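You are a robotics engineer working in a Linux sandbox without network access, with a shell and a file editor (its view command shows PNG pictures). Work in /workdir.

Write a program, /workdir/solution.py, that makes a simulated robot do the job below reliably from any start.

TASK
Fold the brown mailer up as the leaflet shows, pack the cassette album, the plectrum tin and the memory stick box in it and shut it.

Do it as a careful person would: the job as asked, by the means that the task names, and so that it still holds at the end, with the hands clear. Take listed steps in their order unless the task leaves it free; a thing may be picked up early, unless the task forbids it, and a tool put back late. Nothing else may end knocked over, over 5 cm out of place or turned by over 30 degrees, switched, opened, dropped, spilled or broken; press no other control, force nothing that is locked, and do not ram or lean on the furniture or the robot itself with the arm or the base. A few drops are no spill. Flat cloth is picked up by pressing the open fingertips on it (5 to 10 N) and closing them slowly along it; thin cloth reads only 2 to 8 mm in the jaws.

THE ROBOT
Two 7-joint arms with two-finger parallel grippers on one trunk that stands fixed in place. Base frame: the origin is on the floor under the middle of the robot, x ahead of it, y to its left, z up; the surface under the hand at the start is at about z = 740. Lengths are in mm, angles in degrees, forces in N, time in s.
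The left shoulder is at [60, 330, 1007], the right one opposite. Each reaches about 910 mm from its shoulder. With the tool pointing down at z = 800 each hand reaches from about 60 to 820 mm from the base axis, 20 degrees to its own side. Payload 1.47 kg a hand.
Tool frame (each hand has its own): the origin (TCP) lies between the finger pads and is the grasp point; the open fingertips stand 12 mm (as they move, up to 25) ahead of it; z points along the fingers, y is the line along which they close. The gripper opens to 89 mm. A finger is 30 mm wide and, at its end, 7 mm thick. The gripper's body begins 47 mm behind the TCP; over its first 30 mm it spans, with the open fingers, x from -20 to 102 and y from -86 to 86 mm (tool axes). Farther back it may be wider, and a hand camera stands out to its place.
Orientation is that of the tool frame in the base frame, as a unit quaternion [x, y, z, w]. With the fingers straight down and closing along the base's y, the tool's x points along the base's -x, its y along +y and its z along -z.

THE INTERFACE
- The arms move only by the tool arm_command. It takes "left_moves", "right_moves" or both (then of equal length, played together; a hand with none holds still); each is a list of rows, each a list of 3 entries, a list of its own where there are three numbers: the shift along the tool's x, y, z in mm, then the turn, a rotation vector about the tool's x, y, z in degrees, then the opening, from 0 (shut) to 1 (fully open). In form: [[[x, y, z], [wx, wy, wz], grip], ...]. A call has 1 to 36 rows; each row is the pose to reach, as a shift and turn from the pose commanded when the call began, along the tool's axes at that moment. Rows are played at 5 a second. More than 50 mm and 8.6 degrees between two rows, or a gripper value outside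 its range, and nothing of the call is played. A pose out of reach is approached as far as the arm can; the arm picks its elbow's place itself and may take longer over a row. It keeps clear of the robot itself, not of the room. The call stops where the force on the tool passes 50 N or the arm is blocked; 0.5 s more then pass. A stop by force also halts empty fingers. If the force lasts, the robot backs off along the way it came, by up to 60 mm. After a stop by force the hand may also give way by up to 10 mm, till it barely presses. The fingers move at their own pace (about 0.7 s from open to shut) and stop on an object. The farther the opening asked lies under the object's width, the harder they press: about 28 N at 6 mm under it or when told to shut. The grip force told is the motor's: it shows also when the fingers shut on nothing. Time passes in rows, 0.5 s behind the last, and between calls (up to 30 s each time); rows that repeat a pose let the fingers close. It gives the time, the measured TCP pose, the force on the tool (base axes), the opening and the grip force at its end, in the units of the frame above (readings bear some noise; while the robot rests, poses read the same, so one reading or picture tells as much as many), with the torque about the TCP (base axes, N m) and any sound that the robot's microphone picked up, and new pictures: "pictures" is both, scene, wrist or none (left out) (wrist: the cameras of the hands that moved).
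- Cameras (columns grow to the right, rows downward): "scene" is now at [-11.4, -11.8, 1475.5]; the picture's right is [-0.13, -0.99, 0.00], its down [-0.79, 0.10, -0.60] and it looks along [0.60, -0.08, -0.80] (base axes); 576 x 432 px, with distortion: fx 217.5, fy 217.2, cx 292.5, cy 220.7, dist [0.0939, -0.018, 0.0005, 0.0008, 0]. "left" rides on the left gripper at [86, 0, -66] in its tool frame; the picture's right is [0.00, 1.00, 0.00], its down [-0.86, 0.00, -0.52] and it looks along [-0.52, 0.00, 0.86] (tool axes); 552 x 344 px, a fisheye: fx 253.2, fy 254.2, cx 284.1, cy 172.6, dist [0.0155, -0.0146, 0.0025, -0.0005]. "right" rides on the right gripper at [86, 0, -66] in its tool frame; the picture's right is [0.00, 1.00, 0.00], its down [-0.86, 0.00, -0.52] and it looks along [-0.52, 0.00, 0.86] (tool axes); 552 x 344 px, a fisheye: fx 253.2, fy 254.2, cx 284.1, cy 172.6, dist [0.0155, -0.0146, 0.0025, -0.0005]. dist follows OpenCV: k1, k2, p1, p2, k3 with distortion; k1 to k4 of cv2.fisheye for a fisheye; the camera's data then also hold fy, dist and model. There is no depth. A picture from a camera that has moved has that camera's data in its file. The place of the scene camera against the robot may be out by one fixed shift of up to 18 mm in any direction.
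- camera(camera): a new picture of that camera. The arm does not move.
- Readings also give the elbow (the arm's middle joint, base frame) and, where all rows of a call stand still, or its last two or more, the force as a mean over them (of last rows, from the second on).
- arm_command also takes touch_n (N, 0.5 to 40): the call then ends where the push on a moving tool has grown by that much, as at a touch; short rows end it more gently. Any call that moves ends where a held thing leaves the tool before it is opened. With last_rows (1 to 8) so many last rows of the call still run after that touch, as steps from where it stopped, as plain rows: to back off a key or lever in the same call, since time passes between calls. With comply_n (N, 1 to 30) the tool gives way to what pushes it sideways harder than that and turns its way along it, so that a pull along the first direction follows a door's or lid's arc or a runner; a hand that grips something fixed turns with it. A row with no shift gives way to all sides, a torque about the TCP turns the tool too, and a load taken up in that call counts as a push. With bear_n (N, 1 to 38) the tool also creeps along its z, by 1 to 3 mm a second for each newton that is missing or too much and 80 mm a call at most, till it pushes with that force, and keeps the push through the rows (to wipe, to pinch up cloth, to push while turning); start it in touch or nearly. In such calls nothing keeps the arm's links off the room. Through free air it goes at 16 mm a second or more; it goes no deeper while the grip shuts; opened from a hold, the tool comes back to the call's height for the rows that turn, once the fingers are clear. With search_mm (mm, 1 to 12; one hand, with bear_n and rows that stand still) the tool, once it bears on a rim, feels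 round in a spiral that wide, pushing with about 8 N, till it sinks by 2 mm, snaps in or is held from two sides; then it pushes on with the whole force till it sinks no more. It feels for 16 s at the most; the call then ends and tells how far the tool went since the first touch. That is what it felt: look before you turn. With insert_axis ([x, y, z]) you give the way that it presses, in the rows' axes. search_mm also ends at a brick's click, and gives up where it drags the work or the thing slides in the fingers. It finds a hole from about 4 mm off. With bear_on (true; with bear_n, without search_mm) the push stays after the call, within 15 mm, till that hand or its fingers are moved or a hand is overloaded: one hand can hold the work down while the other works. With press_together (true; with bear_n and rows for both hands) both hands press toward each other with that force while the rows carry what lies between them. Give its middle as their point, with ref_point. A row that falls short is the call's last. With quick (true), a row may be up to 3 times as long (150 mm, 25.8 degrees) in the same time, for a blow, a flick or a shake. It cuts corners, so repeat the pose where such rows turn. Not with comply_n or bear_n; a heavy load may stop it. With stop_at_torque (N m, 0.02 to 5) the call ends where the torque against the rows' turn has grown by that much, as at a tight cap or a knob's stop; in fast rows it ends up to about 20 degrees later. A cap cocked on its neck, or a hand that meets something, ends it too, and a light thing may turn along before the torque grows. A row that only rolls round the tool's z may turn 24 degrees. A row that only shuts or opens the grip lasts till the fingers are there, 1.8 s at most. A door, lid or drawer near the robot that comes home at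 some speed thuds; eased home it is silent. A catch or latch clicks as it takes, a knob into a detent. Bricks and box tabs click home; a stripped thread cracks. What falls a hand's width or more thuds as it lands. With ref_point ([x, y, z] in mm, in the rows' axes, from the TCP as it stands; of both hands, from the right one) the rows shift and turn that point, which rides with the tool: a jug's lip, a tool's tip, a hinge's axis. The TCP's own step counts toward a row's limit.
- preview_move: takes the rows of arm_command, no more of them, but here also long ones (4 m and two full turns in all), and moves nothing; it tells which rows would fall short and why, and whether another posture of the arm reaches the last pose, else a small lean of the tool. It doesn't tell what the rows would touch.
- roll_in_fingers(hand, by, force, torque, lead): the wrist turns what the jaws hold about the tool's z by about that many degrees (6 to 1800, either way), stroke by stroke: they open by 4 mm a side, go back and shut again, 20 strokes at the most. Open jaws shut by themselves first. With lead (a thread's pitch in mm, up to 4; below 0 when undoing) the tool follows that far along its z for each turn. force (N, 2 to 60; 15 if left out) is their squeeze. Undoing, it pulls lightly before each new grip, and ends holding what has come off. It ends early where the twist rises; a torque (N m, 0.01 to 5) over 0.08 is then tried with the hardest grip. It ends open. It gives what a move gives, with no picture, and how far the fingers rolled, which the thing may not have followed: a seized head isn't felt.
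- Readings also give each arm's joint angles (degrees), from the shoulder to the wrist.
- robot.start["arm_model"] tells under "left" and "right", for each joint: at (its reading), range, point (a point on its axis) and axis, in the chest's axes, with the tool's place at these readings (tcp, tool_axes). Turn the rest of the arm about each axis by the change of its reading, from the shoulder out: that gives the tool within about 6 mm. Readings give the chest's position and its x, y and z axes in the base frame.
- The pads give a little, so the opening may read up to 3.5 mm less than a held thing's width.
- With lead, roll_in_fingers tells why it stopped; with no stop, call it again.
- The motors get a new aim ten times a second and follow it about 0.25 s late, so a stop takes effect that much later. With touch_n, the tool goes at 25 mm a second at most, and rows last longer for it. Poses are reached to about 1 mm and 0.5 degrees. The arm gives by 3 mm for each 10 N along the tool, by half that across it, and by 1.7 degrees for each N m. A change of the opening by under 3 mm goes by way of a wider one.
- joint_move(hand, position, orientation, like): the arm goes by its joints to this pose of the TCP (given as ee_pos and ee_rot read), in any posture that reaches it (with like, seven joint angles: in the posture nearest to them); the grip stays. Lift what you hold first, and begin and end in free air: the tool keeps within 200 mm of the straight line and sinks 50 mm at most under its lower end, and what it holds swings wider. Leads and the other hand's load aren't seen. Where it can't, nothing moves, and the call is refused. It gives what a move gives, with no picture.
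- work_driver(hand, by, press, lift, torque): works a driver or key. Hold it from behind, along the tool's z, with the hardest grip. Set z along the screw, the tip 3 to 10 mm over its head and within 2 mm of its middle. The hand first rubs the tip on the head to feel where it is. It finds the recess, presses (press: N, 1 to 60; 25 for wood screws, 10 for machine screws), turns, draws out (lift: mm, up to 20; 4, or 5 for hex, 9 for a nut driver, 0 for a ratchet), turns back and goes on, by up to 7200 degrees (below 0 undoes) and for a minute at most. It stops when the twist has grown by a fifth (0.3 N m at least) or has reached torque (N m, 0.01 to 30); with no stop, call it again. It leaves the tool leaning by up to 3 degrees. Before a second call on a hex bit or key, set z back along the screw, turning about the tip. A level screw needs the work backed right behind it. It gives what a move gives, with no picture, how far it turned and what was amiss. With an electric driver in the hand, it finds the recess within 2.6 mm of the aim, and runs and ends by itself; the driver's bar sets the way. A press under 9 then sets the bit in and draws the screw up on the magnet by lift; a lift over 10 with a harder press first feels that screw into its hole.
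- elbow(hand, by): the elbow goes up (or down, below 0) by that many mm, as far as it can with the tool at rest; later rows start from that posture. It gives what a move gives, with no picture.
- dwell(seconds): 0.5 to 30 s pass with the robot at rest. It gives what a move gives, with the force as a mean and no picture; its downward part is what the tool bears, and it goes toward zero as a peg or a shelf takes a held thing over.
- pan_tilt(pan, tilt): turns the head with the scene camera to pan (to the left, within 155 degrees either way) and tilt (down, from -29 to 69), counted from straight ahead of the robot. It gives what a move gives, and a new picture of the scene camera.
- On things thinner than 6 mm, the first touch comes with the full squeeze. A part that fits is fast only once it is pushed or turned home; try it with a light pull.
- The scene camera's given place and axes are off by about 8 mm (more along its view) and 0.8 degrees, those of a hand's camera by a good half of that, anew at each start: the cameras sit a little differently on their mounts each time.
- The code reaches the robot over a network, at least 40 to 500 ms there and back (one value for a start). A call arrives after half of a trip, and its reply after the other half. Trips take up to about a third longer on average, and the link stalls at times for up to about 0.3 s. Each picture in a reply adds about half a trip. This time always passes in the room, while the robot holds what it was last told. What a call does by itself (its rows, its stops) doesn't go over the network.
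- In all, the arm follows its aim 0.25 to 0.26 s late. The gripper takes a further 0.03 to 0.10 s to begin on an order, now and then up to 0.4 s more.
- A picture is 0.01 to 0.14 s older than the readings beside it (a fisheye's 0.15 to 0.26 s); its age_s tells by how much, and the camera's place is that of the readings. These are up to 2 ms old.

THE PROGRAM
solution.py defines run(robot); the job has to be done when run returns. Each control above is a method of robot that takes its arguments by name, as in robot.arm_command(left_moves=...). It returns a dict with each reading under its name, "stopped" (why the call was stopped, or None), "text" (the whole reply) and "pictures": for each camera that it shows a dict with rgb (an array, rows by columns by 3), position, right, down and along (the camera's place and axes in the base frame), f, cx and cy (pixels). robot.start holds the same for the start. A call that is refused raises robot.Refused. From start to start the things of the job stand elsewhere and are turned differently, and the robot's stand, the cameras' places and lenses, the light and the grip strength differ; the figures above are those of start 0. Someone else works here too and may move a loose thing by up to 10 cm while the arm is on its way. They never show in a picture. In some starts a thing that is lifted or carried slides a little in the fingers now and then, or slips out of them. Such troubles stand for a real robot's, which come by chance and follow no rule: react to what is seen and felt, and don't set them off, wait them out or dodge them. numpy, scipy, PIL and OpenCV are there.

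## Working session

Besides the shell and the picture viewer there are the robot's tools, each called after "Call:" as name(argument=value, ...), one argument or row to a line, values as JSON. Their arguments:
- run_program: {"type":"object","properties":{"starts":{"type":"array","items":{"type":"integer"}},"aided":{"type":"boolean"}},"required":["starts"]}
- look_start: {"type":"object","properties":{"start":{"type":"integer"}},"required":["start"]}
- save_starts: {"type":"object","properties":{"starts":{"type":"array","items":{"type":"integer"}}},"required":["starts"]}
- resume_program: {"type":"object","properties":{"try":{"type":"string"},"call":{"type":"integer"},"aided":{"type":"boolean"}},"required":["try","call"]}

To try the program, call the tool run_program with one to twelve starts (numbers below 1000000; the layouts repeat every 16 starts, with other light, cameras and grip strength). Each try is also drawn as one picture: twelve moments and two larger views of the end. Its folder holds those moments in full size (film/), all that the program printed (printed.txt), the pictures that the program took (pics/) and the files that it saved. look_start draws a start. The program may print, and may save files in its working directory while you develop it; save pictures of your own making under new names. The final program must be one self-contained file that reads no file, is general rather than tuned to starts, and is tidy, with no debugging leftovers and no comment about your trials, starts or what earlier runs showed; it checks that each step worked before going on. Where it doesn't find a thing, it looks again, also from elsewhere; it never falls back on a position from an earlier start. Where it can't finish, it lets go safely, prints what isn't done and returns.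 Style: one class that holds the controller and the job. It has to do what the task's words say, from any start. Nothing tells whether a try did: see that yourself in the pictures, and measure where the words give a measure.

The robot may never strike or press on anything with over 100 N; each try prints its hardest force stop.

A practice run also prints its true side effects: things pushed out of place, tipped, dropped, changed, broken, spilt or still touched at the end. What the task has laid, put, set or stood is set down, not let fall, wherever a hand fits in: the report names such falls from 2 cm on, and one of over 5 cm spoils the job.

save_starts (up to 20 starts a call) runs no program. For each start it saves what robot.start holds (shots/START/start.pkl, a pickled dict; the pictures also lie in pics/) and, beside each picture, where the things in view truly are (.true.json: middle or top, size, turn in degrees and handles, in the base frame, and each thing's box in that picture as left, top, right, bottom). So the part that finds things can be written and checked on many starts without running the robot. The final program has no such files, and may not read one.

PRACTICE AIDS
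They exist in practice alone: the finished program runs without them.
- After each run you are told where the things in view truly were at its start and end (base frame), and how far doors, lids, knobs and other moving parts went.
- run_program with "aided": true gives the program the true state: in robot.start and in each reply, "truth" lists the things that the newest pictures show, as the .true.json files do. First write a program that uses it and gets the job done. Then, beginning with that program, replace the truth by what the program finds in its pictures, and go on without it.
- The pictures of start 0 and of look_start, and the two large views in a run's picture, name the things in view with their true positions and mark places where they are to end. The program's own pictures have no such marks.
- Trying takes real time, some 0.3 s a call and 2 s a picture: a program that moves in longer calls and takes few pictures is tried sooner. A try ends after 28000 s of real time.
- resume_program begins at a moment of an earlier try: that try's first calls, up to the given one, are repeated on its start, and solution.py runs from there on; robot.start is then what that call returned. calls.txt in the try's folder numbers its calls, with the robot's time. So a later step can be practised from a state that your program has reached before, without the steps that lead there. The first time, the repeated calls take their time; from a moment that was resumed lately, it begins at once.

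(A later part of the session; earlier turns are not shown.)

Call:
run_program(
  starts=[33,34,36,37,38,42,43,44,46,47,48,57],
)

```text
start 33: the program ran to its end; ended at 1185 s after 613 calls; force stops 0; side effects: none; picture: runs/102_start33/film.png
truly, at the start (base frame, mm): brown mailer middle [440.0, -29.0, 741.0], turned -99.0 degrees; cassette album middle [639.0, 195.0, 774.0], turned -32.0 degrees; brown mailer inside top [444.0, -30.0, 743.0], turned -99.0 degrees; plectrum tin middle [521.0, -358.0, 748.0], turned 122.0 degrees; memory stick box middle [392.0, -361.0, 748.0], turned 141.0 degrees; brown mailer left outer wall middle [459.0, 95.0, 741.0], turned to -0.0 degrees (shut 90.0, open 0.0); brown mailer left wall top middle [466.0, 135.0, 741.0], turned to 0.0 degrees (shut 90.0, open 0.0); brown mailer left inner wall middle [472.0, 175.0, 741.0], turned to 0.0 degrees (shut 90.0, open 0.0); brown mailer left front ear middle [365.0, 94.0, 741.0], turned to -0.0 degrees (shut 90.0, open 0.0); brown mailer left back ear middle [548.0, 65.0, 741.0], turned to 0.0 degrees (shut 90.0, open 0.0); brown mailer front wall middle [347.0, -15.0, 741.0], turned to -0.0 degrees (shut 90.0, open 0.0); brown mailer right inner wall middle [408.0, -234.0, 741.0], turned to 0.0 degrees (shut 90.0, open 0.0); brown mailer back wall middle [533.0, -44.0, 741.0], turned to -0.0 degrees (shut 90.0, open 0.0); brown mailer right wall top middle [414.0, -194.0, 741.0], turned to 0.0 degrees (shut 90.0, open 0.0); brown mailer left lid wing middle [640.0, 46.0, 741.0], turned to 0.0 degrees (shut 90.0, open 0.0); brown mailer right back ear middle [515.0, -153.0, 741.0], turned to 0.0 degrees (shut 90.0, open 0.0)
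truly, at the end (base frame, mm): brown mailer left wall top middle [437.0, 65.0, 816.0], turned to 93.5 degrees (shut 90.0, open 0.0); brown mailer right wall top middle [418.0, -104.0, 816.0], turned to 93.4 degrees (shut 90.0, open 0.0); brown mailer left outer wall middle [437.0, 68.0, 779.0], turned to 89.7 degrees (shut 90.0, open 0.0); brown mailer left lid wing middle [439.0, 57.0, 786.0], turned to 89.8 degrees (shut 90.0, open 0.0); brown mailer right outer wall middle [418.0, -108.0, 779.0], turned to 89.7 degrees (shut 90.0, open 0.0); brown mailer left inner wall middle [436.0, 61.0, 779.0], turned to 85.9 degrees (shut 90.0, open 0.0); brown mailer right inner wall middle [419.0, -101.0, 779.0], turned to 86.0 degrees (shut 90.0, open 0.0); microphone body middle [620.0, 390.0, 799.0], turned -90.0 degrees; green-dot piano key middle [370.0, -441.0, 748.0], turned -88.0 degrees; brown mailer lid middle [429.0, -20.0, 814.0], turned to 92.0 degrees (shut 90.0, open 0.0); microphone cradle middle [550.0, 440.0, 763.0], turned -90.0 degrees; yellow-dot piano key middle [540.0, -448.0, 748.0], turned -90.0 degrees; black piano key middle [390.0, -492.0, 753.0], turned -89.0 degrees; brown mailer front wall middle [371.0, -14.0, 779.0], turned to 90.1 degrees (shut 90.0, open 0.0); mesh grille middle [635.0, 460.0, 766.0], turned -90.0 degrees; black piano key middle [560.0, -503.0, 753.0], turned -92.0 degrees
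truly, parts that move: brown mailer left outer wall turns from 90 (shut) to 0 (open) degrees: -0 at the start, -0.2 to 90.4 on the way, 89.7 at the end; brown mailer left wall top turns from 90 (shut) to 0 (open) degrees: 0 at the start, 0 to 94.4 on the way, 93.5 at the end; brown mailer left inner wall turns from 90 (shut) to 0 (open) degrees: 0 at the start, -0.1 to 121.5 on the way, 85.9 at the end; brown mailer left front ear turns from 90 (shut) to 0 (open) degrees: -0 at the start, -27.8 to 142.7 on the way, 89.5 at the end; brown mailer left back ear turns from 90 (shut) to 0 (open) degrees: 0 at the start, -69 to 142 on the way, 89.5 at the end; brown mailer front wall turns from 90 (shut) to 0 (open) degrees: -0 at the start, -0 to 148.4 on the way, 90.1 at the end; brown mailer right inner wall turns from 90 (shut) to 0 (open) degrees: 0 at the start, -0.1 to 121.7 on the way, 86 at the end; brown mailer back wall turns from 90 (shut) to 0 (open) degrees: -0 at the start, -0.1 to 158.5 on the way, 90.2 at the end
The mailer is folded, packed and shut.

start 34: the program ran to its end; ended at 1380 s after 680 calls; force stops 0; side effects: none; picture: runs/102_start34/film.png
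truly, at the start (base frame, mm): brown mailer middle [502.0, 99.0, 741.0], turned -105.0 degrees; cassette album middle [769.0, 272.0, 774.0], turned -34.0 degrees; brown mailer inside top [506.0, 98.0, 743.0], turned -105.0 degrees; plectrum tin middle [553.0, -129.0, 748.0], turned 42.0 degrees; memory stick box middle [522.0, -217.0, 748.0], turned 23.0 degrees; brown mailer right inner wall middle [447.0, -100.0, 741.0], turned to 0.0 degrees (shut 90.0, open 0.0); brown mailer right wall top middle [457.0, -62.0, 741.0], turned to 0.0 degrees (shut 90.0, open 0.0); brown mailer right outer wall middle [468.0, -22.0, 741.0], turned to -0.0 degrees (shut 90.0, open 0.0); brown mailer right back ear middle [562.0, -31.0, 741.0], turned to 0.0 degrees (shut 90.0, open 0.0); brown mailer left front ear middle [442.0, 230.0, 741.0], turned to -0.0 degrees (shut 90.0, open 0.0); green-dot piano key middle [419.0, -291.0, 748.0], turned -88.0 degrees; brown mailer right front ear middle [383.0, 18.0, 741.0], turned to -0.0 degrees (shut 90.0, open 0.0); brown mailer left outer wall middle [535.0, 221.0, 741.0], turned to -0.0 degrees (shut 90.0, open 0.0); brown mailer front wall middle [411.0, 124.0, 741.0], turned to -0.0 degrees (shut 90.0, open 0.0); brown mailer left wall top middle [546.0, 260.0, 741.0], turned to 0.0 degrees (shut 90.0, open 0.0); black piano key middle [440.0, -342.0, 753.0], turned -89.0 degrees
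truly, at the end (base frame, mm): brown mailer right wall top middle [440.0, -18.0, 816.0], turned to 93.3 degrees (shut 90.0, open 0.0); brown mailer left wall top middle [441.0, 153.0, 816.0], turned to 93.4 degrees (shut 90.0, open 0.0); green-dot piano key middle [419.0, -291.0, 748.0], turned -88.0 degrees; brown mailer right outer wall middle [440.0, -21.0, 779.0], turned to 89.7 degrees (shut 90.0, open 0.0); brown mailer left outer wall middle [441.0, 156.0, 779.0], turned to 89.7 degrees (shut 90.0, open 0.0); brown mailer right inner wall middle [440.0, -14.0, 779.0], turned to 86.2 degrees (shut 90.0, open 0.0); brown mailer left inner wall middle [441.0, 149.0, 779.0], turned to 86.0 degrees (shut 90.0, open 0.0); black piano key middle [440.0, -342.0, 753.0], turned -89.0 degrees; yellow-dot piano key middle [589.0, -298.0, 748.0], turned -90.0 degrees; brown mailer lid middle [441.0, 67.0, 814.0], turned to 91.3 degrees (shut 90.0, open 0.0); red-dot piano key middle [419.0, -397.0, 748.0], turned -92.0 degrees; black piano key middle [610.0, -353.0, 753.0], turned -92.0 degrees; brown mailer front wall middle [383.0, 68.0, 779.0], turned to 89.3 degrees (shut 90.0, open 0.0); purple-dot piano key middle [589.0, -401.0, 748.0], turned -88.0 degrees; blue-dot piano key middle [419.0, -451.0, 748.0], turned -89.0 degrees; microphone body middle [670.0, 540.0, 799.0], turned -90.0 degrees
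truly, parts that move: brown mailer right inner wall turns from 90 (shut) to 0 (open) degrees: 0 at the start, -0.1 to 122.5 on the way, 86.2 at the end; brown mailer right wall top turns from 90 (shut) to 0 (open) degrees: 0 at the start, 0 to 94.2 on the way, 93.3 at the end; brown mailer right outer wall turns from 90 (shut) to 0 (open) degrees: -0 at the start, -0.4 to 90.4 on the way, 89.7 at the end; brown mailer right back ear turns from 90 (shut) to 0 (open) degrees: 0 at the start, -68.9 to 145.4 on the way, 89.5 at the end; brown mailer left front ear turns from 90 (shut) to 0 (open) degrees: -0 at the start, -27.2 to 140.5 on the way, 89.5 at the end; brown mailer right front ear turns from 90 (shut) to 0 (open) degrees: -0 at the start, -27.2 to 137 on the way, 89.5 at the end; brown mailer left outer wall turns from 90 (shut) to 0 (open) degrees: -0 at the start, -0.3 to 90.4 on the way, 89.7 at the end; brown mailer front wall turns from 90 (shut) to 0 (open) degrees: -0 at the start, -0 to 147.9 on the way, 89.3 at the end
packing the cassette album: the thing slipped out of the fingers
The mailer is folded, packed and shut.

start 36: the program ran to its end; ended at 1264 s after 647 calls; force stops 0; side effects: none; picture: runs/102_start36/film.png
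truly, at the start (base frame, mm): brown mailer middle [465.0, -108.0, 741.0], turned -96.0 degrees; cassette album middle [680.0, 163.0, 774.0], turned -20.0 degrees; brown mailer inside top [469.0, -109.0, 743.0], turned -96.0 degrees; plectrum tin middle [628.0, -349.0, 748.0], turned -155.0 degrees; memory stick box middle [530.0, -354.0, 748.0], turned -99.0 degrees; brown mailer right inner wall middle [445.0, -315.0, 741.0], turned to 0.0 degrees (shut 90.0, open 0.0); brown mailer right wall top middle [449.0, -275.0, 741.0], turned to 0.0 degrees (shut 90.0, open 0.0); brown mailer right outer wall middle [453.0, -234.0, 741.0], turned to -0.0 degrees (shut 90.0, open 0.0); green-dot piano key middle [470.0, -440.0, 748.0], turned -88.0 degrees; brown mailer right front ear middle [362.0, -209.0, 741.0], turned to -0.0 degrees (shut 90.0, open 0.0); brown mailer left inner wall middle [486.0, 98.0, 741.0], turned to 0.0 degrees (shut 90.0, open 0.0); brown mailer left wall top middle [482.0, 58.0, 741.0], turned to 0.0 degrees (shut 90.0, open 0.0); brown mailer left outer wall middle [478.0, 17.0, 741.0], turned to -0.0 degrees (shut 90.0, open 0.0); brown mailer right back ear middle [546.0, -227.0, 741.0], turned to 0.0 degrees (shut 90.0, open 0.0); black piano key middle [490.0, -492.0, 753.0], turned -89.0 degrees; brown mailer left back ear middle [568.0, -8.0, 741.0], turned to 0.0 degrees (shut 90.0, open 0.0)
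truly, at the end (base frame, mm): brown mailer right wall top middle [466.0, -151.0, 816.0], turned to 93.9 degrees (shut 90.0, open 0.0); brown mailer left wall top middle [469.0, 19.0, 816.0], turned to 93.1 degrees (shut 90.0, open 0.0); brown mailer right outer wall middle [466.0, -155.0, 779.0], turned to 89.7 degrees (shut 90.0, open 0.0); brown mailer left outer wall middle [469.0, 22.0, 779.0], turned to 89.7 degrees (shut 90.0, open 0.0); green-dot piano key middle [470.0, -440.0, 748.0], turned -88.0 degrees; brown mailer right lid wing middle [468.0, -142.0, 786.0], turned to 92.3 degrees (shut 90.0, open 0.0); brown mailer left lid wing middle [471.0, 11.0, 786.0], turned to 90.1 degrees (shut 90.0, open 0.0); brown mailer right inner wall middle [466.0, -147.0, 779.0], turned to 85.5 degrees (shut 90.0, open 0.0); brown mailer left inner wall middle [469.0, 15.0, 779.0], turned to 86.3 degrees (shut 90.0, open 0.0); black piano key middle [490.0, -492.0, 753.0], turned -89.0 degrees; brown mailer lid middle [468.0, -66.0, 814.0], turned to 91.3 degrees (shut 90.0, open 0.0); yellow-dot piano key middle [640.0, -448.0, 748.0], turned -90.0 degrees; red-dot piano key middle [470.0, -547.0, 748.0], turned -92.0 degrees; brown mailer front wall middle [411.0, -65.0, 779.0], turned to 89.3 degrees (shut 90.0, open 0.0); black piano key middle [660.0, -503.0, 753.0], turned -92.0 degrees; microphone body middle [720.0, 390.0, 799.0], turned -90.0 degrees
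truly, parts that move: brown mailer right inner wall turns from 90 (shut) to 0 (open) degrees: 0 at the start, -0.1 to 122.8 on the way, 85.5 at the end; brown mailer right wall top turns from 90 (shut) to 0 (open) degrees: 0 at the start, 0 to 94.7 on the way, 93.9 at the end; brown mailer right outer wall turns from 90 (shut) to 0 (open) degrees: -0 at the start, -0.3 to 90.4 on the way, 89.7 at the end; brown mailer right front ear turns from 90 (shut) to 0 (open) degrees: -0 at the start, -27.8 to 135.4 on the way, 89.5 at the end; brown mailer left inner wall turns from 90 (shut) to 0 (open) degrees: 0 at the start, -0.1 to 121.3 on the way, 86.3 at the end; brown mailer left wall top turns from 90 (shut) to 0 (open) degrees: 0 at the start, 0 to 94.1 on the way, 93.1 at the end; brown mailer left outer wall turns from 90 (shut) to 0 (open) degrees: -0 at the start, -0.3 to 90.4 on the way, 89.7 at the end; brown mailer right back ear turns from 90 (shut) to 0 (open) degrees: 0 at the start, -68 to 146.7 on the way, 89.5 at the end
The mailer is folded, packed and shut.

start 37: the program ran to its end; ended at 1458 s after 708 calls; force stops 0; side effects: none; picture: runs/102_start37/film.png
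truly, at the start (base frame, mm): brown mailer middle [350.0, 21.0, 741.0], turned -108.0 degrees; cassette album middle [579.0, 330.0, 774.0], turned -32.0 degrees; brown mailer inside top [354.0, 19.0, 743.0], turned -108.0 degrees; plectrum tin middle [633.0, -265.0, 748.0], turned -140.0 degrees; memory stick box middle [424.0, -240.0, 748.0], turned 9.0 degrees; brown mailer left wall top middle [403.0, 179.0, 741.0], turned to 0.0 degrees (shut 90.0, open 0.0); brown mailer left outer wall middle [390.0, 140.0, 741.0], turned to -0.0 degrees (shut 90.0, open 0.0); brown mailer left inner wall middle [415.0, 217.0, 741.0], turned to 0.0 degrees (shut 90.0, open 0.0); brown mailer left back ear middle [473.0, 96.0, 741.0], turned to 0.0 degrees (shut 90.0, open 0.0); green-dot piano key middle [370.0, -341.0, 748.0], turned -88.0 degrees; brown mailer left front ear middle [297.0, 154.0, 741.0], turned to -0.0 degrees (shut 90.0, open 0.0); brown mailer right back ear middle [404.0, -113.0, 741.0], turned to 0.0 degrees (shut 90.0, open 0.0); brown mailer right inner wall middle [286.0, -176.0, 741.0], turned to 0.0 degrees (shut 90.0, open 0.0); brown mailer right lid wing middle [494.0, -137.0, 741.0], turned to 0.0 degrees (shut 90.0, open 0.0); brown mailer right wall top middle [298.0, -138.0, 741.0], turned to 0.0 degrees (shut 90.0, open 0.0); black piano key middle [390.0, -392.0, 753.0], turned -89.0 degrees
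truly, at the end (base frame, mm): brown mailer right wall top middle [433.0, -4.0, 816.0], turned to 93.6 degrees (shut 90.0, open 0.0); brown mailer left wall top middle [434.0, 166.0, 816.0], turned to 93.2 degrees (shut 90.0, open 0.0); brown mailer right outer wall middle [433.0, -7.0, 779.0], turned to 89.7 degrees (shut 90.0, open 0.0); brown mailer left outer wall middle [434.0, 170.0, 779.0], turned to 89.7 degrees (shut 90.0, open 0.0); brown mailer left lid wing middle [436.0, 158.0, 786.0], turned to 91.4 degrees (shut 90.0, open 0.0); brown mailer right inner wall middle [433.0, 0.0, 779.0], turned to 85.8 degrees (shut 90.0, open 0.0); brown mailer left inner wall middle [434.0, 163.0, 779.0], turned to 86.2 degrees (shut 90.0, open 0.0); microphone body middle [620.0, 490.0, 799.0], turned -90.0 degrees; green-dot piano key middle [370.0, -341.0, 748.0], turned -88.0 degrees; brown mailer lid middle [434.0, 81.0, 814.0], turned to 91.3 degrees (shut 90.0, open 0.0); yellow-dot piano key middle [540.0, -348.0, 748.0], turned -90.0 degrees; microphone cradle middle [550.0, 540.0, 763.0], turned -90.0 degrees; black piano key middle [390.0, -392.0, 753.0], turned -89.0 degrees; brown mailer front wall middle [377.0, 81.0, 779.0], turned to 89.3 degrees (shut 90.0, open 0.0); black piano key middle [560.0, -403.0, 753.0], turned -92.0 degrees; mesh grille middle [635.0, 560.0, 766.0], turned -90.0 degrees
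truly, parts that move: brown mailer left wall top turns from 90 (shut) to 0 (open) degrees: 0 at the start, 0 to 94.1 on the way, 93.2 at the end; brown mailer left outer wall turns from 90 (shut) to 0 (open) degrees: -0 at the start, -0.2 to 90.4 on the way, 89.7 at the end; brown mailer left inner wall turns from 90 (shut) to 0 (open) degrees: 0 at the start, -0.1 to 122.1 on the way, 86.2 at the end; brown mailer left back ear turns from 90 (shut) to 0 (open) degrees: 0 at the start, -65.2 to 141 on the way, 89.5 at the end; brown mailer left front ear turns from 90 (shut) to 0 (open) degrees: -0 at the start, -27.4 to 141.2 on the way, 89.5 at the end; brown mailer right back ear turns from 90 (shut) to 0 (open) degrees: 0 at the start, -65.2 to 145.5 on the way, 89.5 at the end; brown mailer right inner wall turns from 90 (shut) to 0 (open) degrees: 0 at the start, -0.1 to 122.7 on the way, 85.8 at the end; brown mailer right lid wing turns from 90 (shut) to 0 (open) degrees: 0 at the start, 0 to 164.5 on the way, 89.9 at the end
looking for the plectrum tin: the plectrum tin is not as it was seen
The mailer is folded, packed and shut.

start 38: the program ran to its end; ended at 1348 s after 676 calls; force stops 0; side effects: none; picture: runs/102_start38/film.png
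truly, at the start (base frame, mm): brown mailer middle [539.0, 29.0, 741.0], turned -102.0 degrees; cassette album middle [694.0, 200.0, 774.0], turned -29.0 degrees; brown mailer inside top [543.0, 28.0, 743.0], turned -102.0 degrees; plectrum tin middle [468.0, -345.0, 748.0], turned 103.0 degrees; memory stick box middle [675.0, -238.0, 748.0], turned 62.0 degrees; brown mailer left front ear middle [471.0, 156.0, 741.0], turned to -0.0 degrees (shut 90.0, open 0.0); brown mailer right inner wall middle [495.0, -174.0, 741.0], turned to 0.0 degrees (shut 90.0, open 0.0); brown mailer front wall middle [447.0, 49.0, 741.0], turned to -0.0 degrees (shut 90.0, open 0.0); brown mailer right wall top middle [503.0, -134.0, 741.0], turned to 0.0 degrees (shut 90.0, open 0.0); brown mailer left outer wall middle [565.0, 152.0, 741.0], turned to -0.0 degrees (shut 90.0, open 0.0); brown mailer left wall top middle [574.0, 192.0, 741.0], turned to 0.0 degrees (shut 90.0, open 0.0); brown mailer right front ear middle [425.0, -59.0, 741.0], turned to -0.0 degrees (shut 90.0, open 0.0); brown mailer right outer wall middle [512.0, -94.0, 741.0], turned to -0.0 degrees (shut 90.0, open 0.0); brown mailer left inner wall middle [582.0, 231.0, 741.0], turned to 0.0 degrees (shut 90.0, open 0.0); green-dot piano key middle [470.0, -440.0, 748.0], turned -88.0 degrees; brown mailer left back ear middle [652.0, 117.0, 741.0], turned to 0.0 degrees (shut 90.0, open 0.0)
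truly, at the end (base frame, mm): brown mailer right wall top middle [462.0, -102.0, 816.0], turned to 93.8 degrees (shut 90.0, open 0.0); brown mailer left wall top middle [471.0, 68.0, 816.0], turned to 93.9 degrees (shut 90.0, open 0.0); brown mailer right outer wall middle [462.0, -105.0, 779.0], turned to 89.7 degrees (shut 90.0, open 0.0); brown mailer left outer wall middle [472.0, 72.0, 779.0], turned to 89.7 degrees (shut 90.0, open 0.0); brown mailer right inner wall middle [463.0, -98.0, 779.0], turned to 85.6 degrees (shut 90.0, open 0.0); brown mailer left inner wall middle [471.0, 64.0, 779.0], turned to 85.6 degrees (shut 90.0, open 0.0); green-dot piano key middle [470.0, -440.0, 748.0], turned -88.0 degrees; brown mailer lid middle [467.0, -17.0, 814.0], turned to 91.3 degrees (shut 90.0, open 0.0); black piano key middle [490.0, -492.0, 753.0], turned -89.0 degrees; microphone body middle [720.0, 390.0, 799.0], turned -90.0 degrees; brown mailer front wall middle [410.0, -14.0, 779.0], turned to 89.3 degrees (shut 90.0, open 0.0); microphone cradle middle [650.0, 440.0, 763.0], turned -90.0 degrees; yellow-dot piano key middle [640.0, -448.0, 748.0], turned -90.0 degrees; red-dot piano key middle [470.0, -547.0, 748.0], turned -92.0 degrees; black piano key middle [660.0, -503.0, 753.0], turned -92.0 degrees; mesh grille middle [735.0, 460.0, 766.0], turned -90.0 degrees
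truly, parts that move: brown mailer left front ear turns from 90 (shut) to 0 (open) degrees: -0 at the start, -28.4 to 140.4 on the way, 89.5 at the end; brown mailer right inner wall turns from 90 (shut) to 0 (open) degrees: 0 at the start, -0.1 to 107 on the way, 85.6 at the end; brown mailer front wall turns from 90 (shut) to 0 (open) degrees: -0 at the start, -0 to 148.7 on the way, 89.3 at the end; brown mailer right wall top turns from 90 (shut) to 0 (open) degrees: 0 at the start, 0 to 94.5 on the way, 93.8 at the end; brown mailer left outer wall turns from 90 (shut) to 0 (open) degrees: -0 at the start, -0.2 to 90.4 on the way, 89.7 at the end; brown mailer left wall top turns from 90 (shut) to 0 (open) degrees: 0 at the start, 0 to 94.8 on the way, 93.9 at the end; brown mailer right front ear turns from 90 (shut) to 0 (open) degrees: -0 at the start, -28.4 to 136.2 on the way, 89.5 at the end; brown mailer right outer wall turns from 90 (shut) to 0 (open) degrees: -0 at the start, -1 to 90.3 on the way, 89.7 at the end
The mailer is folded, packed and shut.

start 42: the program ran to its end; ended at 1648 s after 718 calls; force stops 0; side effects: none; picture: runs/102_start42/film.png
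truly, at the start (base frame, mm): brown mailer middle [539.0, 55.0, 741.0], turned -124.0 degrees; cassette album middle [699.0, 277.0, 774.0], turned -21.0 degrees; brown mailer inside top [542.0, 53.0, 743.0], turned -124.0 degrees; plectrum tin middle [468.0, -276.0, 748.0], turned 135.0 degrees; memory stick box middle [604.0, -242.0, 748.0], turned 58.0 degrees; brown mailer right inner wall middle [424.0, -117.0, 741.0], turned to 0.0 degrees (shut 90.0, open 0.0); brown mailer right wall top middle [446.0, -84.0, 741.0], turned to 0.0 degrees (shut 90.0, open 0.0); brown mailer right outer wall middle [469.0, -50.0, 741.0], turned to -0.0 degrees (shut 90.0, open 0.0); brown mailer right back ear middle [555.0, -88.0, 741.0], turned to 0.0 degrees (shut 90.0, open 0.0); brown mailer front wall middle [461.0, 107.0, 741.0], turned to -0.0 degrees (shut 90.0, open 0.0); brown mailer left front ear middle [523.0, 198.0, 741.0], turned to -0.0 degrees (shut 90.0, open 0.0); brown mailer right front ear middle [401.0, 15.0, 741.0], turned to -0.0 degrees (shut 90.0, open 0.0); brown mailer right lid wing middle [635.0, -136.0, 741.0], turned to 0.0 degrees (shut 90.0, open 0.0); green-dot piano key middle [470.0, -390.0, 748.0], turned -88.0 degrees; brown mailer left outer wall middle [609.0, 159.0, 741.0], turned to -0.0 degrees (shut 90.0, open 0.0); brown mailer back wall middle [617.0, 2.0, 741.0], turned to -0.0 degrees (shut 90.0, open 0.0)
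truly, at the end (base frame, mm): brown mailer right wall top middle [458.0, -38.0, 816.0], turned to 93.7 degrees (shut 90.0, open 0.0); brown mailer left wall top middle [474.0, 132.0, 816.0], turned to 93.2 degrees (shut 90.0, open 0.0); brown mailer right outer wall middle [458.0, -41.0, 779.0], turned to 89.7 degrees (shut 90.0, open 0.0); brown mailer left outer wall middle [474.0, 135.0, 779.0], turned to 89.7 degrees (shut 90.0, open 0.0); brown mailer right inner wall middle [458.0, -34.0, 779.0], turned to 85.7 degrees (shut 90.0, open 0.0); brown mailer left inner wall middle [473.0, 128.0, 779.0], turned to 86.3 degrees (shut 90.0, open 0.0); green-dot piano key middle [470.0, -390.0, 748.0], turned -88.0 degrees; brown mailer lid middle [466.0, 47.0, 814.0], turned to 91.3 degrees (shut 90.0, open 0.0); microphone body middle [720.0, 440.0, 799.0], turned -90.0 degrees; microphone cradle middle [650.0, 490.0, 763.0], turned -90.0 degrees; brown mailer back wall middle [521.0, 42.0, 779.0], turned to 91.0 degrees (shut 90.0, open 0.0); black piano key middle [490.0, -442.0, 753.0], turned -89.0 degrees; brown mailer front wall middle [409.0, 52.0, 779.0], turned to 89.3 degrees (shut 90.0, open 0.0); yellow-dot piano key middle [640.0, -398.0, 748.0], turned -90.0 degrees; red-dot piano key middle [470.0, -497.0, 748.0], turned -92.0 degrees; mesh grille middle [735.0, 510.0, 766.0], turned -90.0 degrees
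truly, parts that move: brown mailer right inner wall turns from 90 (shut) to 0 (open) degrees: 0 at the start, -0.1 to 121.9 on the way, 85.7 at the end; brown mailer right wall top turns from 90 (shut) to 0 (open) degrees: 0 at the start, 0 to 94.5 on the way, 93.7 at the end; brown mailer right outer wall turns from 90 (shut) to 0 (open) degrees: -0 at the start, -0.3 to 90.4 on the way, 89.7 at the end; brown mailer right back ear turns from 90 (shut) to 0 (open) degrees: 0 at the start, -62.8 to 147.2 on the way, 89.5 at the end; brown mailer front wall turns from 90 (shut) to 0 (open) degrees: -0 at the start, -0 to 148.3 on the way, 89.3 at the end; brown mailer left front ear turns from 90 (shut) to 0 (open) degrees: -0 at the start, -27.8 to 140.5 on the way, 89.5 at the end; brown mailer right front ear turns from 90 (shut) to 0 (open) degrees: -0 at the start, -27.8 to 137 on the way, 89.5 at the end; brown mailer right lid wing turns from 90 (shut) to 0 (open) degrees: 0 at the start, 0 to 165 on the way, 92.4 at the end
The mailer is folded, packed and shut.

start 43: the program ran to its end; ended at 1305 s after 701 calls; force stops 0; side effects: none; picture: runs/102_start43/film.png
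truly, at the start (base frame, mm): brown mailer middle [495.0, 123.0, 741.0], turned -66.0 degrees; cassette album middle [624.0, 366.0, 774.0], turned -32.0 degrees; brown mailer inside top [499.0, 125.0, 743.0], turned -66.0 degrees; plectrum tin middle [563.0, -237.0, 748.0], turned 140.0 degrees; memory stick box middle [466.0, -198.0, 748.0], turned 44.0 degrees; brown mailer left outer wall middle [443.0, 238.0, 741.0], turned to -0.0 degrees (shut 90.0, open 0.0); brown mailer left front ear middle [366.0, 185.0, 741.0], turned to -0.0 degrees (shut 90.0, open 0.0); brown mailer left wall top middle [426.0, 275.0, 741.0], turned to 0.0 degrees (shut 90.0, open 0.0); brown mailer left inner wall middle [410.0, 312.0, 741.0], turned to 0.0 degrees (shut 90.0, open 0.0); brown mailer front wall middle [410.0, 84.0, 741.0], turned to -0.0 degrees (shut 90.0, open 0.0); brown mailer left back ear middle [534.0, 262.0, 741.0], turned to 0.0 degrees (shut 90.0, open 0.0); brown mailer back wall middle [581.0, 162.0, 741.0], turned to -0.0 degrees (shut 90.0, open 0.0); brown mailer right front ear middle [457.0, -16.0, 741.0], turned to -0.0 degrees (shut 90.0, open 0.0); green-dot piano key middle [420.0, -340.0, 748.0], turned -88.0 degrees; brown mailer left lid wing middle [621.0, 296.0, 741.0], turned to 0.0 degrees (shut 90.0, open 0.0); brown mailer right outer wall middle [548.0, 8.0, 741.0], turned to -0.0 degrees (shut 90.0, open 0.0)
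truly, at the end (base frame, mm): brown mailer right wall top middle [411.0, -3.0, 816.0], turned to 93.9 degrees (shut 90.0, open 0.0); brown mailer left wall top middle [418.0, 167.0, 816.0], turned to 93.3 degrees (shut 90.0, open 0.0); brown mailer right outer wall middle [411.0, -6.0, 779.0], turned to 89.7 degrees (shut 90.0, open 0.0); brown mailer left outer wall middle [418.0, 171.0, 779.0], turned to 89.7 degrees (shut 90.0, open 0.0); brown mailer right inner wall middle [411.0, 1.0, 779.0], turned to 85.6 degrees (shut 90.0, open 0.0); brown mailer left inner wall middle [417.0, 163.0, 779.0], turned to 86.2 degrees (shut 90.0, open 0.0); green-dot piano key middle [420.0, -340.0, 748.0], turned -88.0 degrees; brown mailer lid middle [415.0, 82.0, 814.0], turned to 91.3 degrees (shut 90.0, open 0.0); black piano key middle [440.0, -392.0, 753.0], turned -89.0 degrees; microphone body middle [670.0, 490.0, 799.0], turned -90.0 degrees; brown mailer front wall middle [357.0, 84.0, 779.0], turned to 89.3 degrees (shut 90.0, open 0.0); microphone cradle middle [600.0, 540.0, 763.0], turned -90.0 degrees; yellow-dot piano key middle [590.0, -348.0, 748.0], turned -90.0 degrees; red-dot piano key middle [420.0, -447.0, 748.0], turned -92.0 degrees; black piano key middle [610.0, -403.0, 753.0], turned -92.0 degrees; mesh grille middle [685.0, 560.0, 766.0], turned -90.0 degrees
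truly, parts that move: brown mailer left outer wall turns from 90 (shut) to 0 (open) degrees: -0 at the start, -0.2 to 90.4 on the way, 89.7 at the end; brown mailer left front ear turns from 90 (shut) to 0 (open) degrees: -0 at the start, -27.8 to 140.2 on the way, 89.5 at the end; brown mailer left wall top turns from 90 (shut) to 0 (open) degrees: 0 at the start, 0 to 94.2 on the way, 93.3 at the end; brown mailer left inner wall turns from 90 (shut) to 0 (open) degrees: 0 at the start, -0.1 to 122.3 on the way, 86.2 at the end; brown mailer front wall turns from 90 (shut) to 0 (open) degrees: -0 at the start, -0 to 148.4 on the way, 89.3 at the end; brown mailer left back ear turns from 90 (shut) to 0 (open) degrees: 0 at the start, -67.1 to 139.9 on the way, 89.5 at the end; brown mailer back wall turns from 90 (shut) to 0 (open) degrees: -0 at the start, -0.1 to 158 on the way, 91 at the end; brown mailer right front ear turns from 90 (shut) to 0 (open) degrees: -0 at the start, -27.8 to 138.4 on the way, 89.5 at the end
The mailer is folded, packed and shut.

start 44: the program ran to its end; ended at 1396 s after 681 calls; force stops 0; side effects: none; picture: runs/102_start44/film.png
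truly, at the start (base frame, mm): brown mailer middle [332.0, 104.0, 741.0], turned -117.0 degrees; cassette album middle [564.0, 294.0, 774.0], turned -25.0 degrees; brown mailer inside top [336.0, 102.0, 743.0], turned -117.0 degrees; plectrum tin middle [643.0, -117.0, 748.0], turned -170.0 degrees; memory stick box middle [540.0, -175.0, 748.0], turned 179.0 degrees; yellow-dot piano key middle [489.0, -348.0, 748.0], turned -90.0 degrees; black piano key middle [510.0, -403.0, 753.0], turned -92.0 degrees; purple-dot piano key middle [489.0, -451.0, 748.0], turned -88.0 degrees; black piano key middle [510.0, -507.0, 753.0], turned -91.0 degrees; brown mailer left outer wall middle [389.0, 216.0, 741.0], turned to -0.0 degrees (shut 90.0, open 0.0); brown mailer left back ear middle [464.0, 161.0, 741.0], turned to 0.0 degrees (shut 90.0, open 0.0); brown mailer left wall top middle [407.0, 253.0, 741.0], turned to 0.0 degrees (shut 90.0, open 0.0); black piano key middle [340.0, -392.0, 753.0], turned -89.0 degrees; brown mailer left inner wall middle [425.0, 289.0, 741.0], turned to 0.0 degrees (shut 90.0, open 0.0); brown mailer back wall middle [416.0, 61.0, 741.0], turned to -0.0 degrees (shut 90.0, open 0.0); green-dot piano key middle [319.0, -341.0, 748.0], turned -88.0 degrees
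truly, at the end (base frame, mm): brown mailer right wall top middle [377.0, -46.0, 816.0], turned to 93.8 degrees (shut 90.0, open 0.0); brown mailer left wall top middle [369.0, 125.0, 816.0], turned to 93.5 degrees (shut 90.0, open 0.0); brown mailer right outer wall middle [378.0, -49.0, 779.0], turned to 89.7 degrees (shut 90.0, open 0.0); brown mailer left outer wall middle [369.0, 128.0, 779.0], turned to 89.7 degrees (shut 90.0, open 0.0); brown mailer right inner wall middle [377.0, -42.0, 779.0], turned to 85.6 degrees (shut 90.0, open 0.0); brown mailer left inner wall middle [369.0, 121.0, 779.0], turned to 86.0 degrees (shut 90.0, open 0.0); green-dot piano key middle [319.0, -341.0, 748.0], turned -88.0 degrees; yellow-dot piano key middle [489.0, -348.0, 748.0], turned -90.0 degrees; black piano key middle [340.0, -392.0, 753.0], turned -89.0 degrees; brown mailer lid middle [374.0, 40.0, 814.0], turned to 91.3 degrees (shut 90.0, open 0.0); black piano key middle [510.0, -403.0, 753.0], turned -92.0 degrees; microphone body middle [570.0, 490.0, 799.0], turned -90.0 degrees; brown mailer front wall middle [316.0, 37.0, 779.0], turned to 89.3 degrees (shut 90.0, open 0.0); red-dot piano key middle [319.0, -447.0, 748.0], turned -92.0 degrees; purple-dot piano key middle [489.0, -451.0, 748.0], turned -88.0 degrees; microphone cradle middle [500.0, 540.0, 763.0], turned -90.0 degrees
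truly, parts that move: brown mailer left outer wall turns from 90 (shut) to 0 (open) degrees: -0 at the start, -0.3 to 90.3 on the way, 89.7 at the end; brown mailer left back ear turns from 90 (shut) to 0 (open) degrees: 0 at the start, -68 to 140.4 on the way, 89.5 at the end; brown mailer left wall top turns from 90 (shut) to 0 (open) degrees: 0 at the start, 0 to 94.3 on the way, 93.5 at the end; brown mailer left inner wall turns from 90 (shut) to 0 (open) degrees: 0 at the start, -0.1 to 120.4 on the way, 86 at the end; brown mailer back wall turns from 90 (shut) to 0 (open) degrees: -0 at the start, -0.1 to 158.3 on the way, 90.7 at the end; brown mailer right outer wall turns from 90 (shut) to 0 (open) degrees: -0 at the start, -0.3 to 90.4 on the way, 89.7 at the end; brown mailer right wall top turns from 90 (shut) to 0 (open) degrees: 0 at the start, 0 to 94.3 on the way, 93.8 at the end; brown mailer right inner wall turns from 90 (shut) to 0 (open) degrees: 0 at the start, -0.1 to 122.7 on the way, 85.6 at the end
The mailer is folded, packed and shut.

start 46: the program ran to its end; ended at 1363 s after 696 calls; force stops 0; side effects: none; picture: runs/102_start46/film.png
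truly, at the start (base frame, mm): brown mailer middle [479.0, -59.0, 741.0], turned -74.0 degrees; cassette album middle [657.0, 246.0, 774.0], turned -42.0 degrees; brown mailer inside top [482.0, -58.0, 743.0], turned -74.0 degrees; plectrum tin middle [677.0, -274.0, 748.0], turned -96.0 degrees; memory stick box middle [436.0, -316.0, 748.0], turned 82.0 degrees; brown mailer left back ear middle [536.0, 73.0, 741.0], turned to 0.0 degrees (shut 90.0, open 0.0); brown mailer left outer wall middle [443.0, 62.0, 741.0], turned to -0.0 degrees (shut 90.0, open 0.0); brown mailer left wall top middle [432.0, 101.0, 741.0], turned to 0.0 degrees (shut 90.0, open 0.0); brown mailer left inner wall middle [420.0, 140.0, 741.0], turned to 0.0 degrees (shut 90.0, open 0.0); brown mailer left lid wing middle [627.0, 94.0, 741.0], turned to 0.0 degrees (shut 90.0, open 0.0); brown mailer back wall middle [569.0, -32.0, 741.0], turned to -0.0 degrees (shut 90.0, open 0.0); brown mailer left front ear middle [359.0, 21.0, 741.0], turned to -0.0 degrees (shut 90.0, open 0.0); brown mailer lid middle [658.0, -6.0, 741.0], turned to -0.0 degrees (shut 90.0, open 0.0); brown mailer right front ear middle [421.0, -191.0, 741.0], turned to -0.0 degrees (shut 90.0, open 0.0); brown mailer front wall middle [389.0, -85.0, 741.0], turned to -0.0 degrees (shut 90.0, open 0.0); brown mailer right wall top middle [526.0, -219.0, 741.0], turned to 0.0 degrees (shut 90.0, open 0.0)
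truly, at the end (base frame, mm): brown mailer right wall top middle [439.0, -77.0, 816.0], turned to 93.2 degrees (shut 90.0, open 0.0); brown mailer left wall top middle [443.0, 94.0, 816.0], turned to 93.7 degrees (shut 90.0, open 0.0); brown mailer right outer wall middle [439.0, -80.0, 779.0], turned to 89.7 degrees (shut 90.0, open 0.0); brown mailer left outer wall middle [444.0, 97.0, 779.0], turned to 89.7 degrees (shut 90.0, open 0.0); brown mailer right lid wing middle [441.0, -68.0, 786.0], turned to 91.3 degrees (shut 90.0, open 0.0); brown mailer right inner wall middle [439.0, -73.0, 779.0], turned to 86.3 degrees (shut 90.0, open 0.0); brown mailer left inner wall middle [443.0, 90.0, 779.0], turned to 85.7 degrees (shut 90.0, open 0.0); brown mailer lid middle [441.0, 8.0, 814.0], turned to 91.3 degrees (shut 90.0, open 0.0); green-dot piano key middle [420.0, -440.0, 748.0], turned -88.0 degrees; microphone body middle [670.0, 390.0, 799.0], turned -90.0 degrees; microphone cradle middle [600.0, 440.0, 763.0], turned -90.0 degrees; brown mailer front wall middle [384.0, 10.0, 779.0], turned to 89.3 degrees (shut 90.0, open 0.0); black piano key middle [440.0, -492.0, 753.0], turned -89.0 degrees; yellow-dot piano key middle [590.0, -448.0, 748.0], turned -90.0 degrees; mesh grille middle [685.0, 460.0, 766.0], turned -90.0 degrees; black piano key middle [610.0, -503.0, 753.0], turned -92.0 degrees
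truly, parts that move: brown mailer left back ear turns from 90 (shut) to 0 (open) degrees: 0 at the start, -66.8 to 139.9 on the way, 89.5 at the end; brown mailer left outer wall turns from 90 (shut) to 0 (open) degrees: -0 at the start, -0.2 to 90.4 on the way, 89.7 at the end; brown mailer left wall top turns from 90 (shut) to 0 (open) degrees: 0 at the start, 0 to 94.6 on the way, 93.7 at the end; brown mailer left inner wall turns from 90 (shut) to 0 (open) degrees: 0 at the start, -0.1 to 123 on the way, 85.7 at the end; brown mailer left lid wing turns from 90 (shut) to 0 (open) degrees: 0 at the start, 0 to 163.2 on the way, 89.8 at the end; brown mailer back wall turns from 90 (shut) to 0 (open) degrees: -0 at the start, -0.1 to 157.8 on the way, 91 at the end; brown mailer left front ear turns from 90 (shut) to 0 (open) degrees: -0 at the start, -27.8 to 141 on the way, 89.5 at the end; brown mailer lid turns from 90 (shut) to 0 (open) degrees: -0 at the start, -135.5 to 91.4 on the way, 91.3 at the end
The mailer is folded, packed and shut.

start 47: the program ran to its end; ended at 1390 s after 655 calls; force stops 0; side effects: none; picture: runs/102_start47/film.png
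truly, at the start (base frame, mm): brown mailer middle [395.0, 49.0, 741.0], turned -95.0 degrees; cassette album middle [602.0, 230.0, 774.0], turned -5.0 degrees; brown mailer inside top [399.0, 49.0, 743.0], turned -95.0 degrees; plectrum tin middle [535.0, -210.0, 748.0], turned -44.0 degrees; memory stick box middle [308.0, -288.0, 748.0], turned 180.0 degrees; brown mailer right inner wall middle [378.0, -157.0, 741.0], turned to 0.0 degrees (shut 90.0, open 0.0); brown mailer right wall top middle [382.0, -117.0, 741.0], turned to 0.0 degrees (shut 90.0, open 0.0); brown mailer right outer wall middle [385.0, -77.0, 741.0], turned to -0.0 degrees (shut 90.0, open 0.0); brown mailer right back ear middle [479.0, -68.0, 741.0], turned to 0.0 degrees (shut 90.0, open 0.0); brown mailer left wall top middle [408.0, 215.0, 741.0], turned to 0.0 degrees (shut 90.0, open 0.0); brown mailer left outer wall middle [405.0, 175.0, 741.0], turned to -0.0 degrees (shut 90.0, open 0.0); brown mailer left inner wall middle [412.0, 256.0, 741.0], turned to 0.0 degrees (shut 90.0, open 0.0); brown mailer left back ear middle [496.0, 152.0, 741.0], turned to 0.0 degrees (shut 90.0, open 0.0); brown mailer left front ear middle [312.0, 166.0, 741.0], turned to -0.0 degrees (shut 90.0, open 0.0); brown mailer right front ear middle [294.0, -53.0, 741.0], turned to -0.0 degrees (shut 90.0, open 0.0); brown mailer right lid wing middle [572.0, -70.0, 741.0], turned to 0.0 degrees (shut 90.0, open 0.0)
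truly, at the end (base frame, mm): brown mailer left wall top middle [406.0, 73.0, 816.0], turned to 93.5 degrees (shut 90.0, open 0.0); brown mailer right wall top middle [423.0, -97.0, 816.0], turned to 93.3 degrees (shut 90.0, open 0.0); brown mailer left outer wall middle [406.0, 76.0, 779.0], turned to 89.7 degrees (shut 90.0, open 0.0); brown mailer right outer wall middle [424.0, -100.0, 779.0], turned to 89.7 degrees (shut 90.0, open 0.0); brown mailer left inner wall middle [406.0, 69.0, 779.0], turned to 85.9 degrees (shut 90.0, open 0.0); brown mailer right inner wall middle [423.0, -93.0, 779.0], turned to 86.2 degrees (shut 90.0, open 0.0); yellow-dot piano key middle [490.0, -398.0, 748.0], turned -90.0 degrees; green-dot piano key middle [320.0, -391.0, 748.0], turned -88.0 degrees; brown mailer lid middle [415.0, -12.0, 814.0], turned to 91.3 degrees (shut 90.0, open 0.0); black piano key middle [510.0, -453.0, 753.0], turned -92.0 degrees; black piano key middle [340.0, -442.0, 753.0], turned -89.0 degrees; microphone body middle [570.0, 440.0, 799.0], turned -90.0 degrees; brown mailer front wall middle [358.0, -18.0, 779.0], turned to 89.3 degrees (shut 90.0, open 0.0); purple-dot piano key middle [490.0, -500.0, 748.0], turned -88.0 degrees; microphone cradle middle [500.0, 490.0, 763.0], turned -90.0 degrees; red-dot piano key middle [320.0, -497.0, 748.0], turned -92.0 degrees
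truly, parts that move: brown mailer right inner wall turns from 90 (shut) to 0 (open) degrees: 0 at the start, -0.1 to 122.1 on the way, 86.2 at the end; brown mailer right wall top turns from 90 (shut) to 0 (open) degrees: 0 at the start, 0 to 94.2 on the way, 93.3 at the end; brown mailer right outer wall turns from 90 (shut) to 0 (open) degrees: -0 at the start, -0.3 to 90.4 on the way, 89.7 at the end; brown mailer right back ear turns from 90 (shut) to 0 (open) degrees: 0 at the start, -68.1 to 145.6 on the way, 89.5 at the end; brown mailer left wall top turns from 90 (shut) to 0 (open) degrees: 0 at the start, 0 to 94.1 on the way, 93.5 at the end; brown mailer left outer wall turns from 90 (shut) to 0 (open) degrees: -0 at the start, -0.2 to 90.4 on the way, 89.7 at the end; brown mailer left inner wall turns from 90 (shut) to 0 (open) degrees: 0 at the start, -0.1 to 121.4 on the way, 85.9 at the end; brown mailer left back ear turns from 90 (shut) to 0 (open) degrees: 0 at the start, -67.6 to 139.8 on the way, 89.5 at the end
The mailer is folded, packed and shut.

start 48: the program ran to its end; ended at 1480 s after 724 calls; force stops 0; side effects: none; picture: runs/102_start48/film.png
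truly, at the start (base frame, mm): brown mailer middle [457.0, -91.0, 741.0], turned -57.0 degrees; cassette album middle [605.0, 224.0, 774.0], turned 14.0 degrees; brown mailer inside top [460.0, -89.0, 743.0], turned -57.0 degrees; plectrum tin middle [698.0, -332.0, 748.0], turned 170.0 degrees; memory stick box middle [416.0, -341.0, 748.0], turned 29.0 degrees; brown mailer left back ear middle [475.0, 52.0, 741.0], turned to 0.0 degrees (shut 90.0, open 0.0); brown mailer left outer wall middle [388.0, 15.0, 741.0], turned to -0.0 degrees (shut 90.0, open 0.0); brown mailer left wall top middle [366.0, 49.0, 741.0], turned to 0.0 degrees (shut 90.0, open 0.0); brown mailer back wall middle [536.0, -40.0, 741.0], turned to -0.0 degrees (shut 90.0, open 0.0); brown mailer left lid wing middle [556.0, 98.0, 741.0], turned to 0.0 degrees (shut 90.0, open 0.0); brown mailer left inner wall middle [345.0, 83.0, 741.0], turned to 0.0 degrees (shut 90.0, open 0.0); brown mailer lid middle [613.0, 10.0, 741.0], turned to -0.0 degrees (shut 90.0, open 0.0); brown mailer right front ear middle [438.0, -234.0, 741.0], turned to -0.0 degrees (shut 90.0, open 0.0); green-dot piano key middle [420.0, -440.0, 748.0], turned -88.0 degrees; brown mailer left front ear middle [319.0, -48.0, 741.0], turned to -0.0 degrees (shut 90.0, open 0.0); black piano key middle [440.0, -492.0, 753.0], turned -89.0 degrees
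truly, at the end (base frame, mm): brown mailer right wall top middle [408.0, -104.0, 816.0], turned to 93.7 degrees (shut 90.0, open 0.0); brown mailer left wall top middle [410.0, 66.0, 816.0], turned to 93.1 degrees (shut 90.0, open 0.0); brown mailer left outer wall middle [410.0, 70.0, 779.0], turned to 89.7 degrees (shut 90.0, open 0.0); brown mailer right outer wall middle [408.0, -107.0, 779.0], turned to 89.7 degrees (shut 90.0, open 0.0); brown mailer left inner wall middle [410.0, 63.0, 779.0], turned to 86.3 degrees (shut 90.0, open 0.0); brown mailer right inner wall middle [408.0, -100.0, 779.0], turned to 85.7 degrees (shut 90.0, open 0.0); green-dot piano key middle [420.0, -440.0, 748.0], turned -88.0 degrees; brown mailer lid middle [410.0, -19.0, 814.0], turned to 91.3 degrees (shut 90.0, open 0.0); black piano key middle [440.0, -492.0, 753.0], turned -89.0 degrees; brown mailer front wall middle [352.0, -18.0, 779.0], turned to 89.3 degrees (shut 90.0, open 0.0); yellow-dot piano key middle [590.0, -448.0, 748.0], turned -90.0 degrees; microphone body middle [670.0, 390.0, 799.0], turned -90.0 degrees; microphone cradle middle [600.0, 440.0, 763.0], turned -90.0 degrees; red-dot piano key middle [420.0, -547.0, 748.0], turned -92.0 degrees; black piano key middle [610.0, -503.0, 753.0], turned -92.0 degrees; purple-dot piano key middle [590.0, -550.0, 748.0], turned -88.0 degrees
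truly, parts that move: brown mailer left back ear turns from 90 (shut) to 0 (open) degrees: 0 at the start, -59.7 to 140.3 on the way, 89.5 at the end; brown mailer left outer wall turns from 90 (shut) to 0 (open) degrees: -0 at the start, -0.2 to 90.4 on the way, 89.7 at the end; brown mailer left wall top turns from 90 (shut) to 0 (open) degrees: 0 at the start, 0 to 94 on the way, 93.1 at the end; brown mailer back wall turns from 90 (shut) to 0 (open) degrees: -0 at the start, -0.1 to 155.6 on the way, 91 at the end; brown mailer left lid wing turns from 90 (shut) to 0 (open) degrees: 0 at the start, 0 to 163.6 on the way, 90.1 at the end; brown mailer left inner wall turns from 90 (shut) to 0 (open) degrees: 0 at the start, -0.1 to 123.6 on the way, 86.3 at the end; brown mailer lid turns from 90 (shut) to 0 (open) degrees: -0 at the start, -132.9 to 91.5 on the way, 91.3 at the end; brown mailer right front ear turns from 90 (shut) to 0 (open) degrees: -0 at the start, -27.9 to 138 on the way, 89.5 at the end
The mailer is folded, packed and shut.

start 57: the program ran to its end; ended at 1355 s after 706 calls; force stops 0; side effects: none; picture: runs/102_start57/film.png
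truly, at the start (base frame, mm): brown mailer middle [604.0, -122.0, 741.0], turned -39.0 degrees; cassette album middle [693.0, 179.0, 774.0], turned 1.0 degrees; brown mailer inside top [607.0, -119.0, 743.0], turned -39.0 degrees; plectrum tin middle [527.0, -392.0, 748.0], turned 69.0 degrees; memory stick box middle [356.0, -375.0, 748.0], turned 15.0 degrees; brown mailer left inner wall middle [442.0, 7.0, 741.0], turned to 0.0 degrees (shut 90.0, open 0.0); brown mailer left wall top middle [474.0, -18.0, 741.0], turned to 0.0 degrees (shut 90.0, open 0.0); green-dot piano key middle [420.0, -490.0, 748.0], turned -88.0 degrees; brown mailer left outer wall middle [506.0, -44.0, 741.0], turned to -0.0 degrees (shut 90.0, open 0.0); black piano key middle [440.0, -542.0, 753.0], turned -89.0 degrees; brown mailer left back ear middle [576.0, 19.0, 741.0], turned to 0.0 degrees (shut 90.0, open 0.0); yellow-dot piano key middle [590.0, -498.0, 748.0], turned -90.0 degrees; brown mailer left front ear middle [460.0, -126.0, 741.0], turned to -0.0 degrees (shut 90.0, open 0.0); red-dot piano key middle [420.0, -597.0, 748.0], turned -92.0 degrees; black piano key middle [610.0, -553.0, 753.0], turned -92.0 degrees; brown mailer left lid wing middle [638.0, 88.0, 741.0], turned to 0.0 degrees (shut 90.0, open 0.0)
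truly, at the end (base frame, mm): brown mailer right wall top middle [443.0, -118.0, 816.0], turned to 94.9 degrees (shut 90.0, open 0.0); brown mailer left wall top middle [435.0, 52.0, 816.0], turned to 92.1 degrees (shut 90.0, open 0.0); brown mailer right outer wall middle [443.0, -121.0, 779.0], turned to 89.7 degrees (shut 90.0, open 0.0); brown mailer left outer wall middle [435.0, 56.0, 779.0], turned to 89.6 degrees (shut 90.0, open 0.0); brown mailer right inner wall middle [443.0, -114.0, 779.0], turned to 85.4 degrees (shut 90.0, open 0.0); brown mailer left inner wall middle [436.0, 49.0, 779.0], turned to 87.4 degrees (shut 90.0, open 0.0); brown mailer lid middle [440.0, -33.0, 814.0], turned to 91.8 degrees (shut 90.0, open 0.0); green-dot piano key middle [420.0, -490.0, 748.0], turned -88.0 degrees; microphone cradle middle [600.0, 390.0, 763.0], turned -90.0 degrees; microphone body middle [670.0, 340.0, 799.0], turned -90.0 degrees; brown mailer front wall middle [383.0, -35.0, 779.0], turned to 89.8 degrees (shut 90.0, open 0.0); yellow-dot piano key middle [590.0, -498.0, 748.0], turned -90.0 degrees; black piano key middle [440.0, -542.0, 753.0], turned -89.0 degrees; mesh grille middle [685.0, 410.0, 766.0], turned -90.0 degrees; black piano key middle [610.0, -553.0, 753.0], turned -92.0 degrees; red-dot piano key middle [420.0, -597.0, 748.0], turned -92.0 degrees
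truly, parts that move: brown mailer left inner wall turns from 90 (shut) to 0 (open) degrees: 0 at the start, 0 to 122.5 on the way, 87.4 at the end; brown mailer left wall top turns from 90 (shut) to 0 (open) degrees: 0 at the start, -0.3 to 92.9 on the way, 92.1 at the end; brown mailer left outer wall turns from 90 (shut) to 0 (open) degrees: -0 at the start, -0.2 to 90.4 on the way, 89.6 at the end; brown mailer left back ear turns from 90 (shut) to 0 (open) degrees: 0 at the start, -67.3 to 141.1 on the way, 89.5 at the end; brown mailer left front ear turns from 90 (shut) to 0 (open) degrees: -0 at the start, -27.8 to 141.3 on the way, 89.5 at the end; brown mailer left lid wing turns from 90 (shut) to 0 (open) degrees: 0 at the start, 0 to 164.2 on the way, 91.8 at the end; brown mailer back wall turns from 90 (shut) to 0 (open) degrees: -0 at the start, -0.1 to 158 on the way, 88.9 at the end; brown mailer front wall turns from 90 (shut) to 0 (open) degrees: 0 at the start, 0 to 148.4 on the way, 89.8 at the end
The mailer is folded, packed and shut.
```

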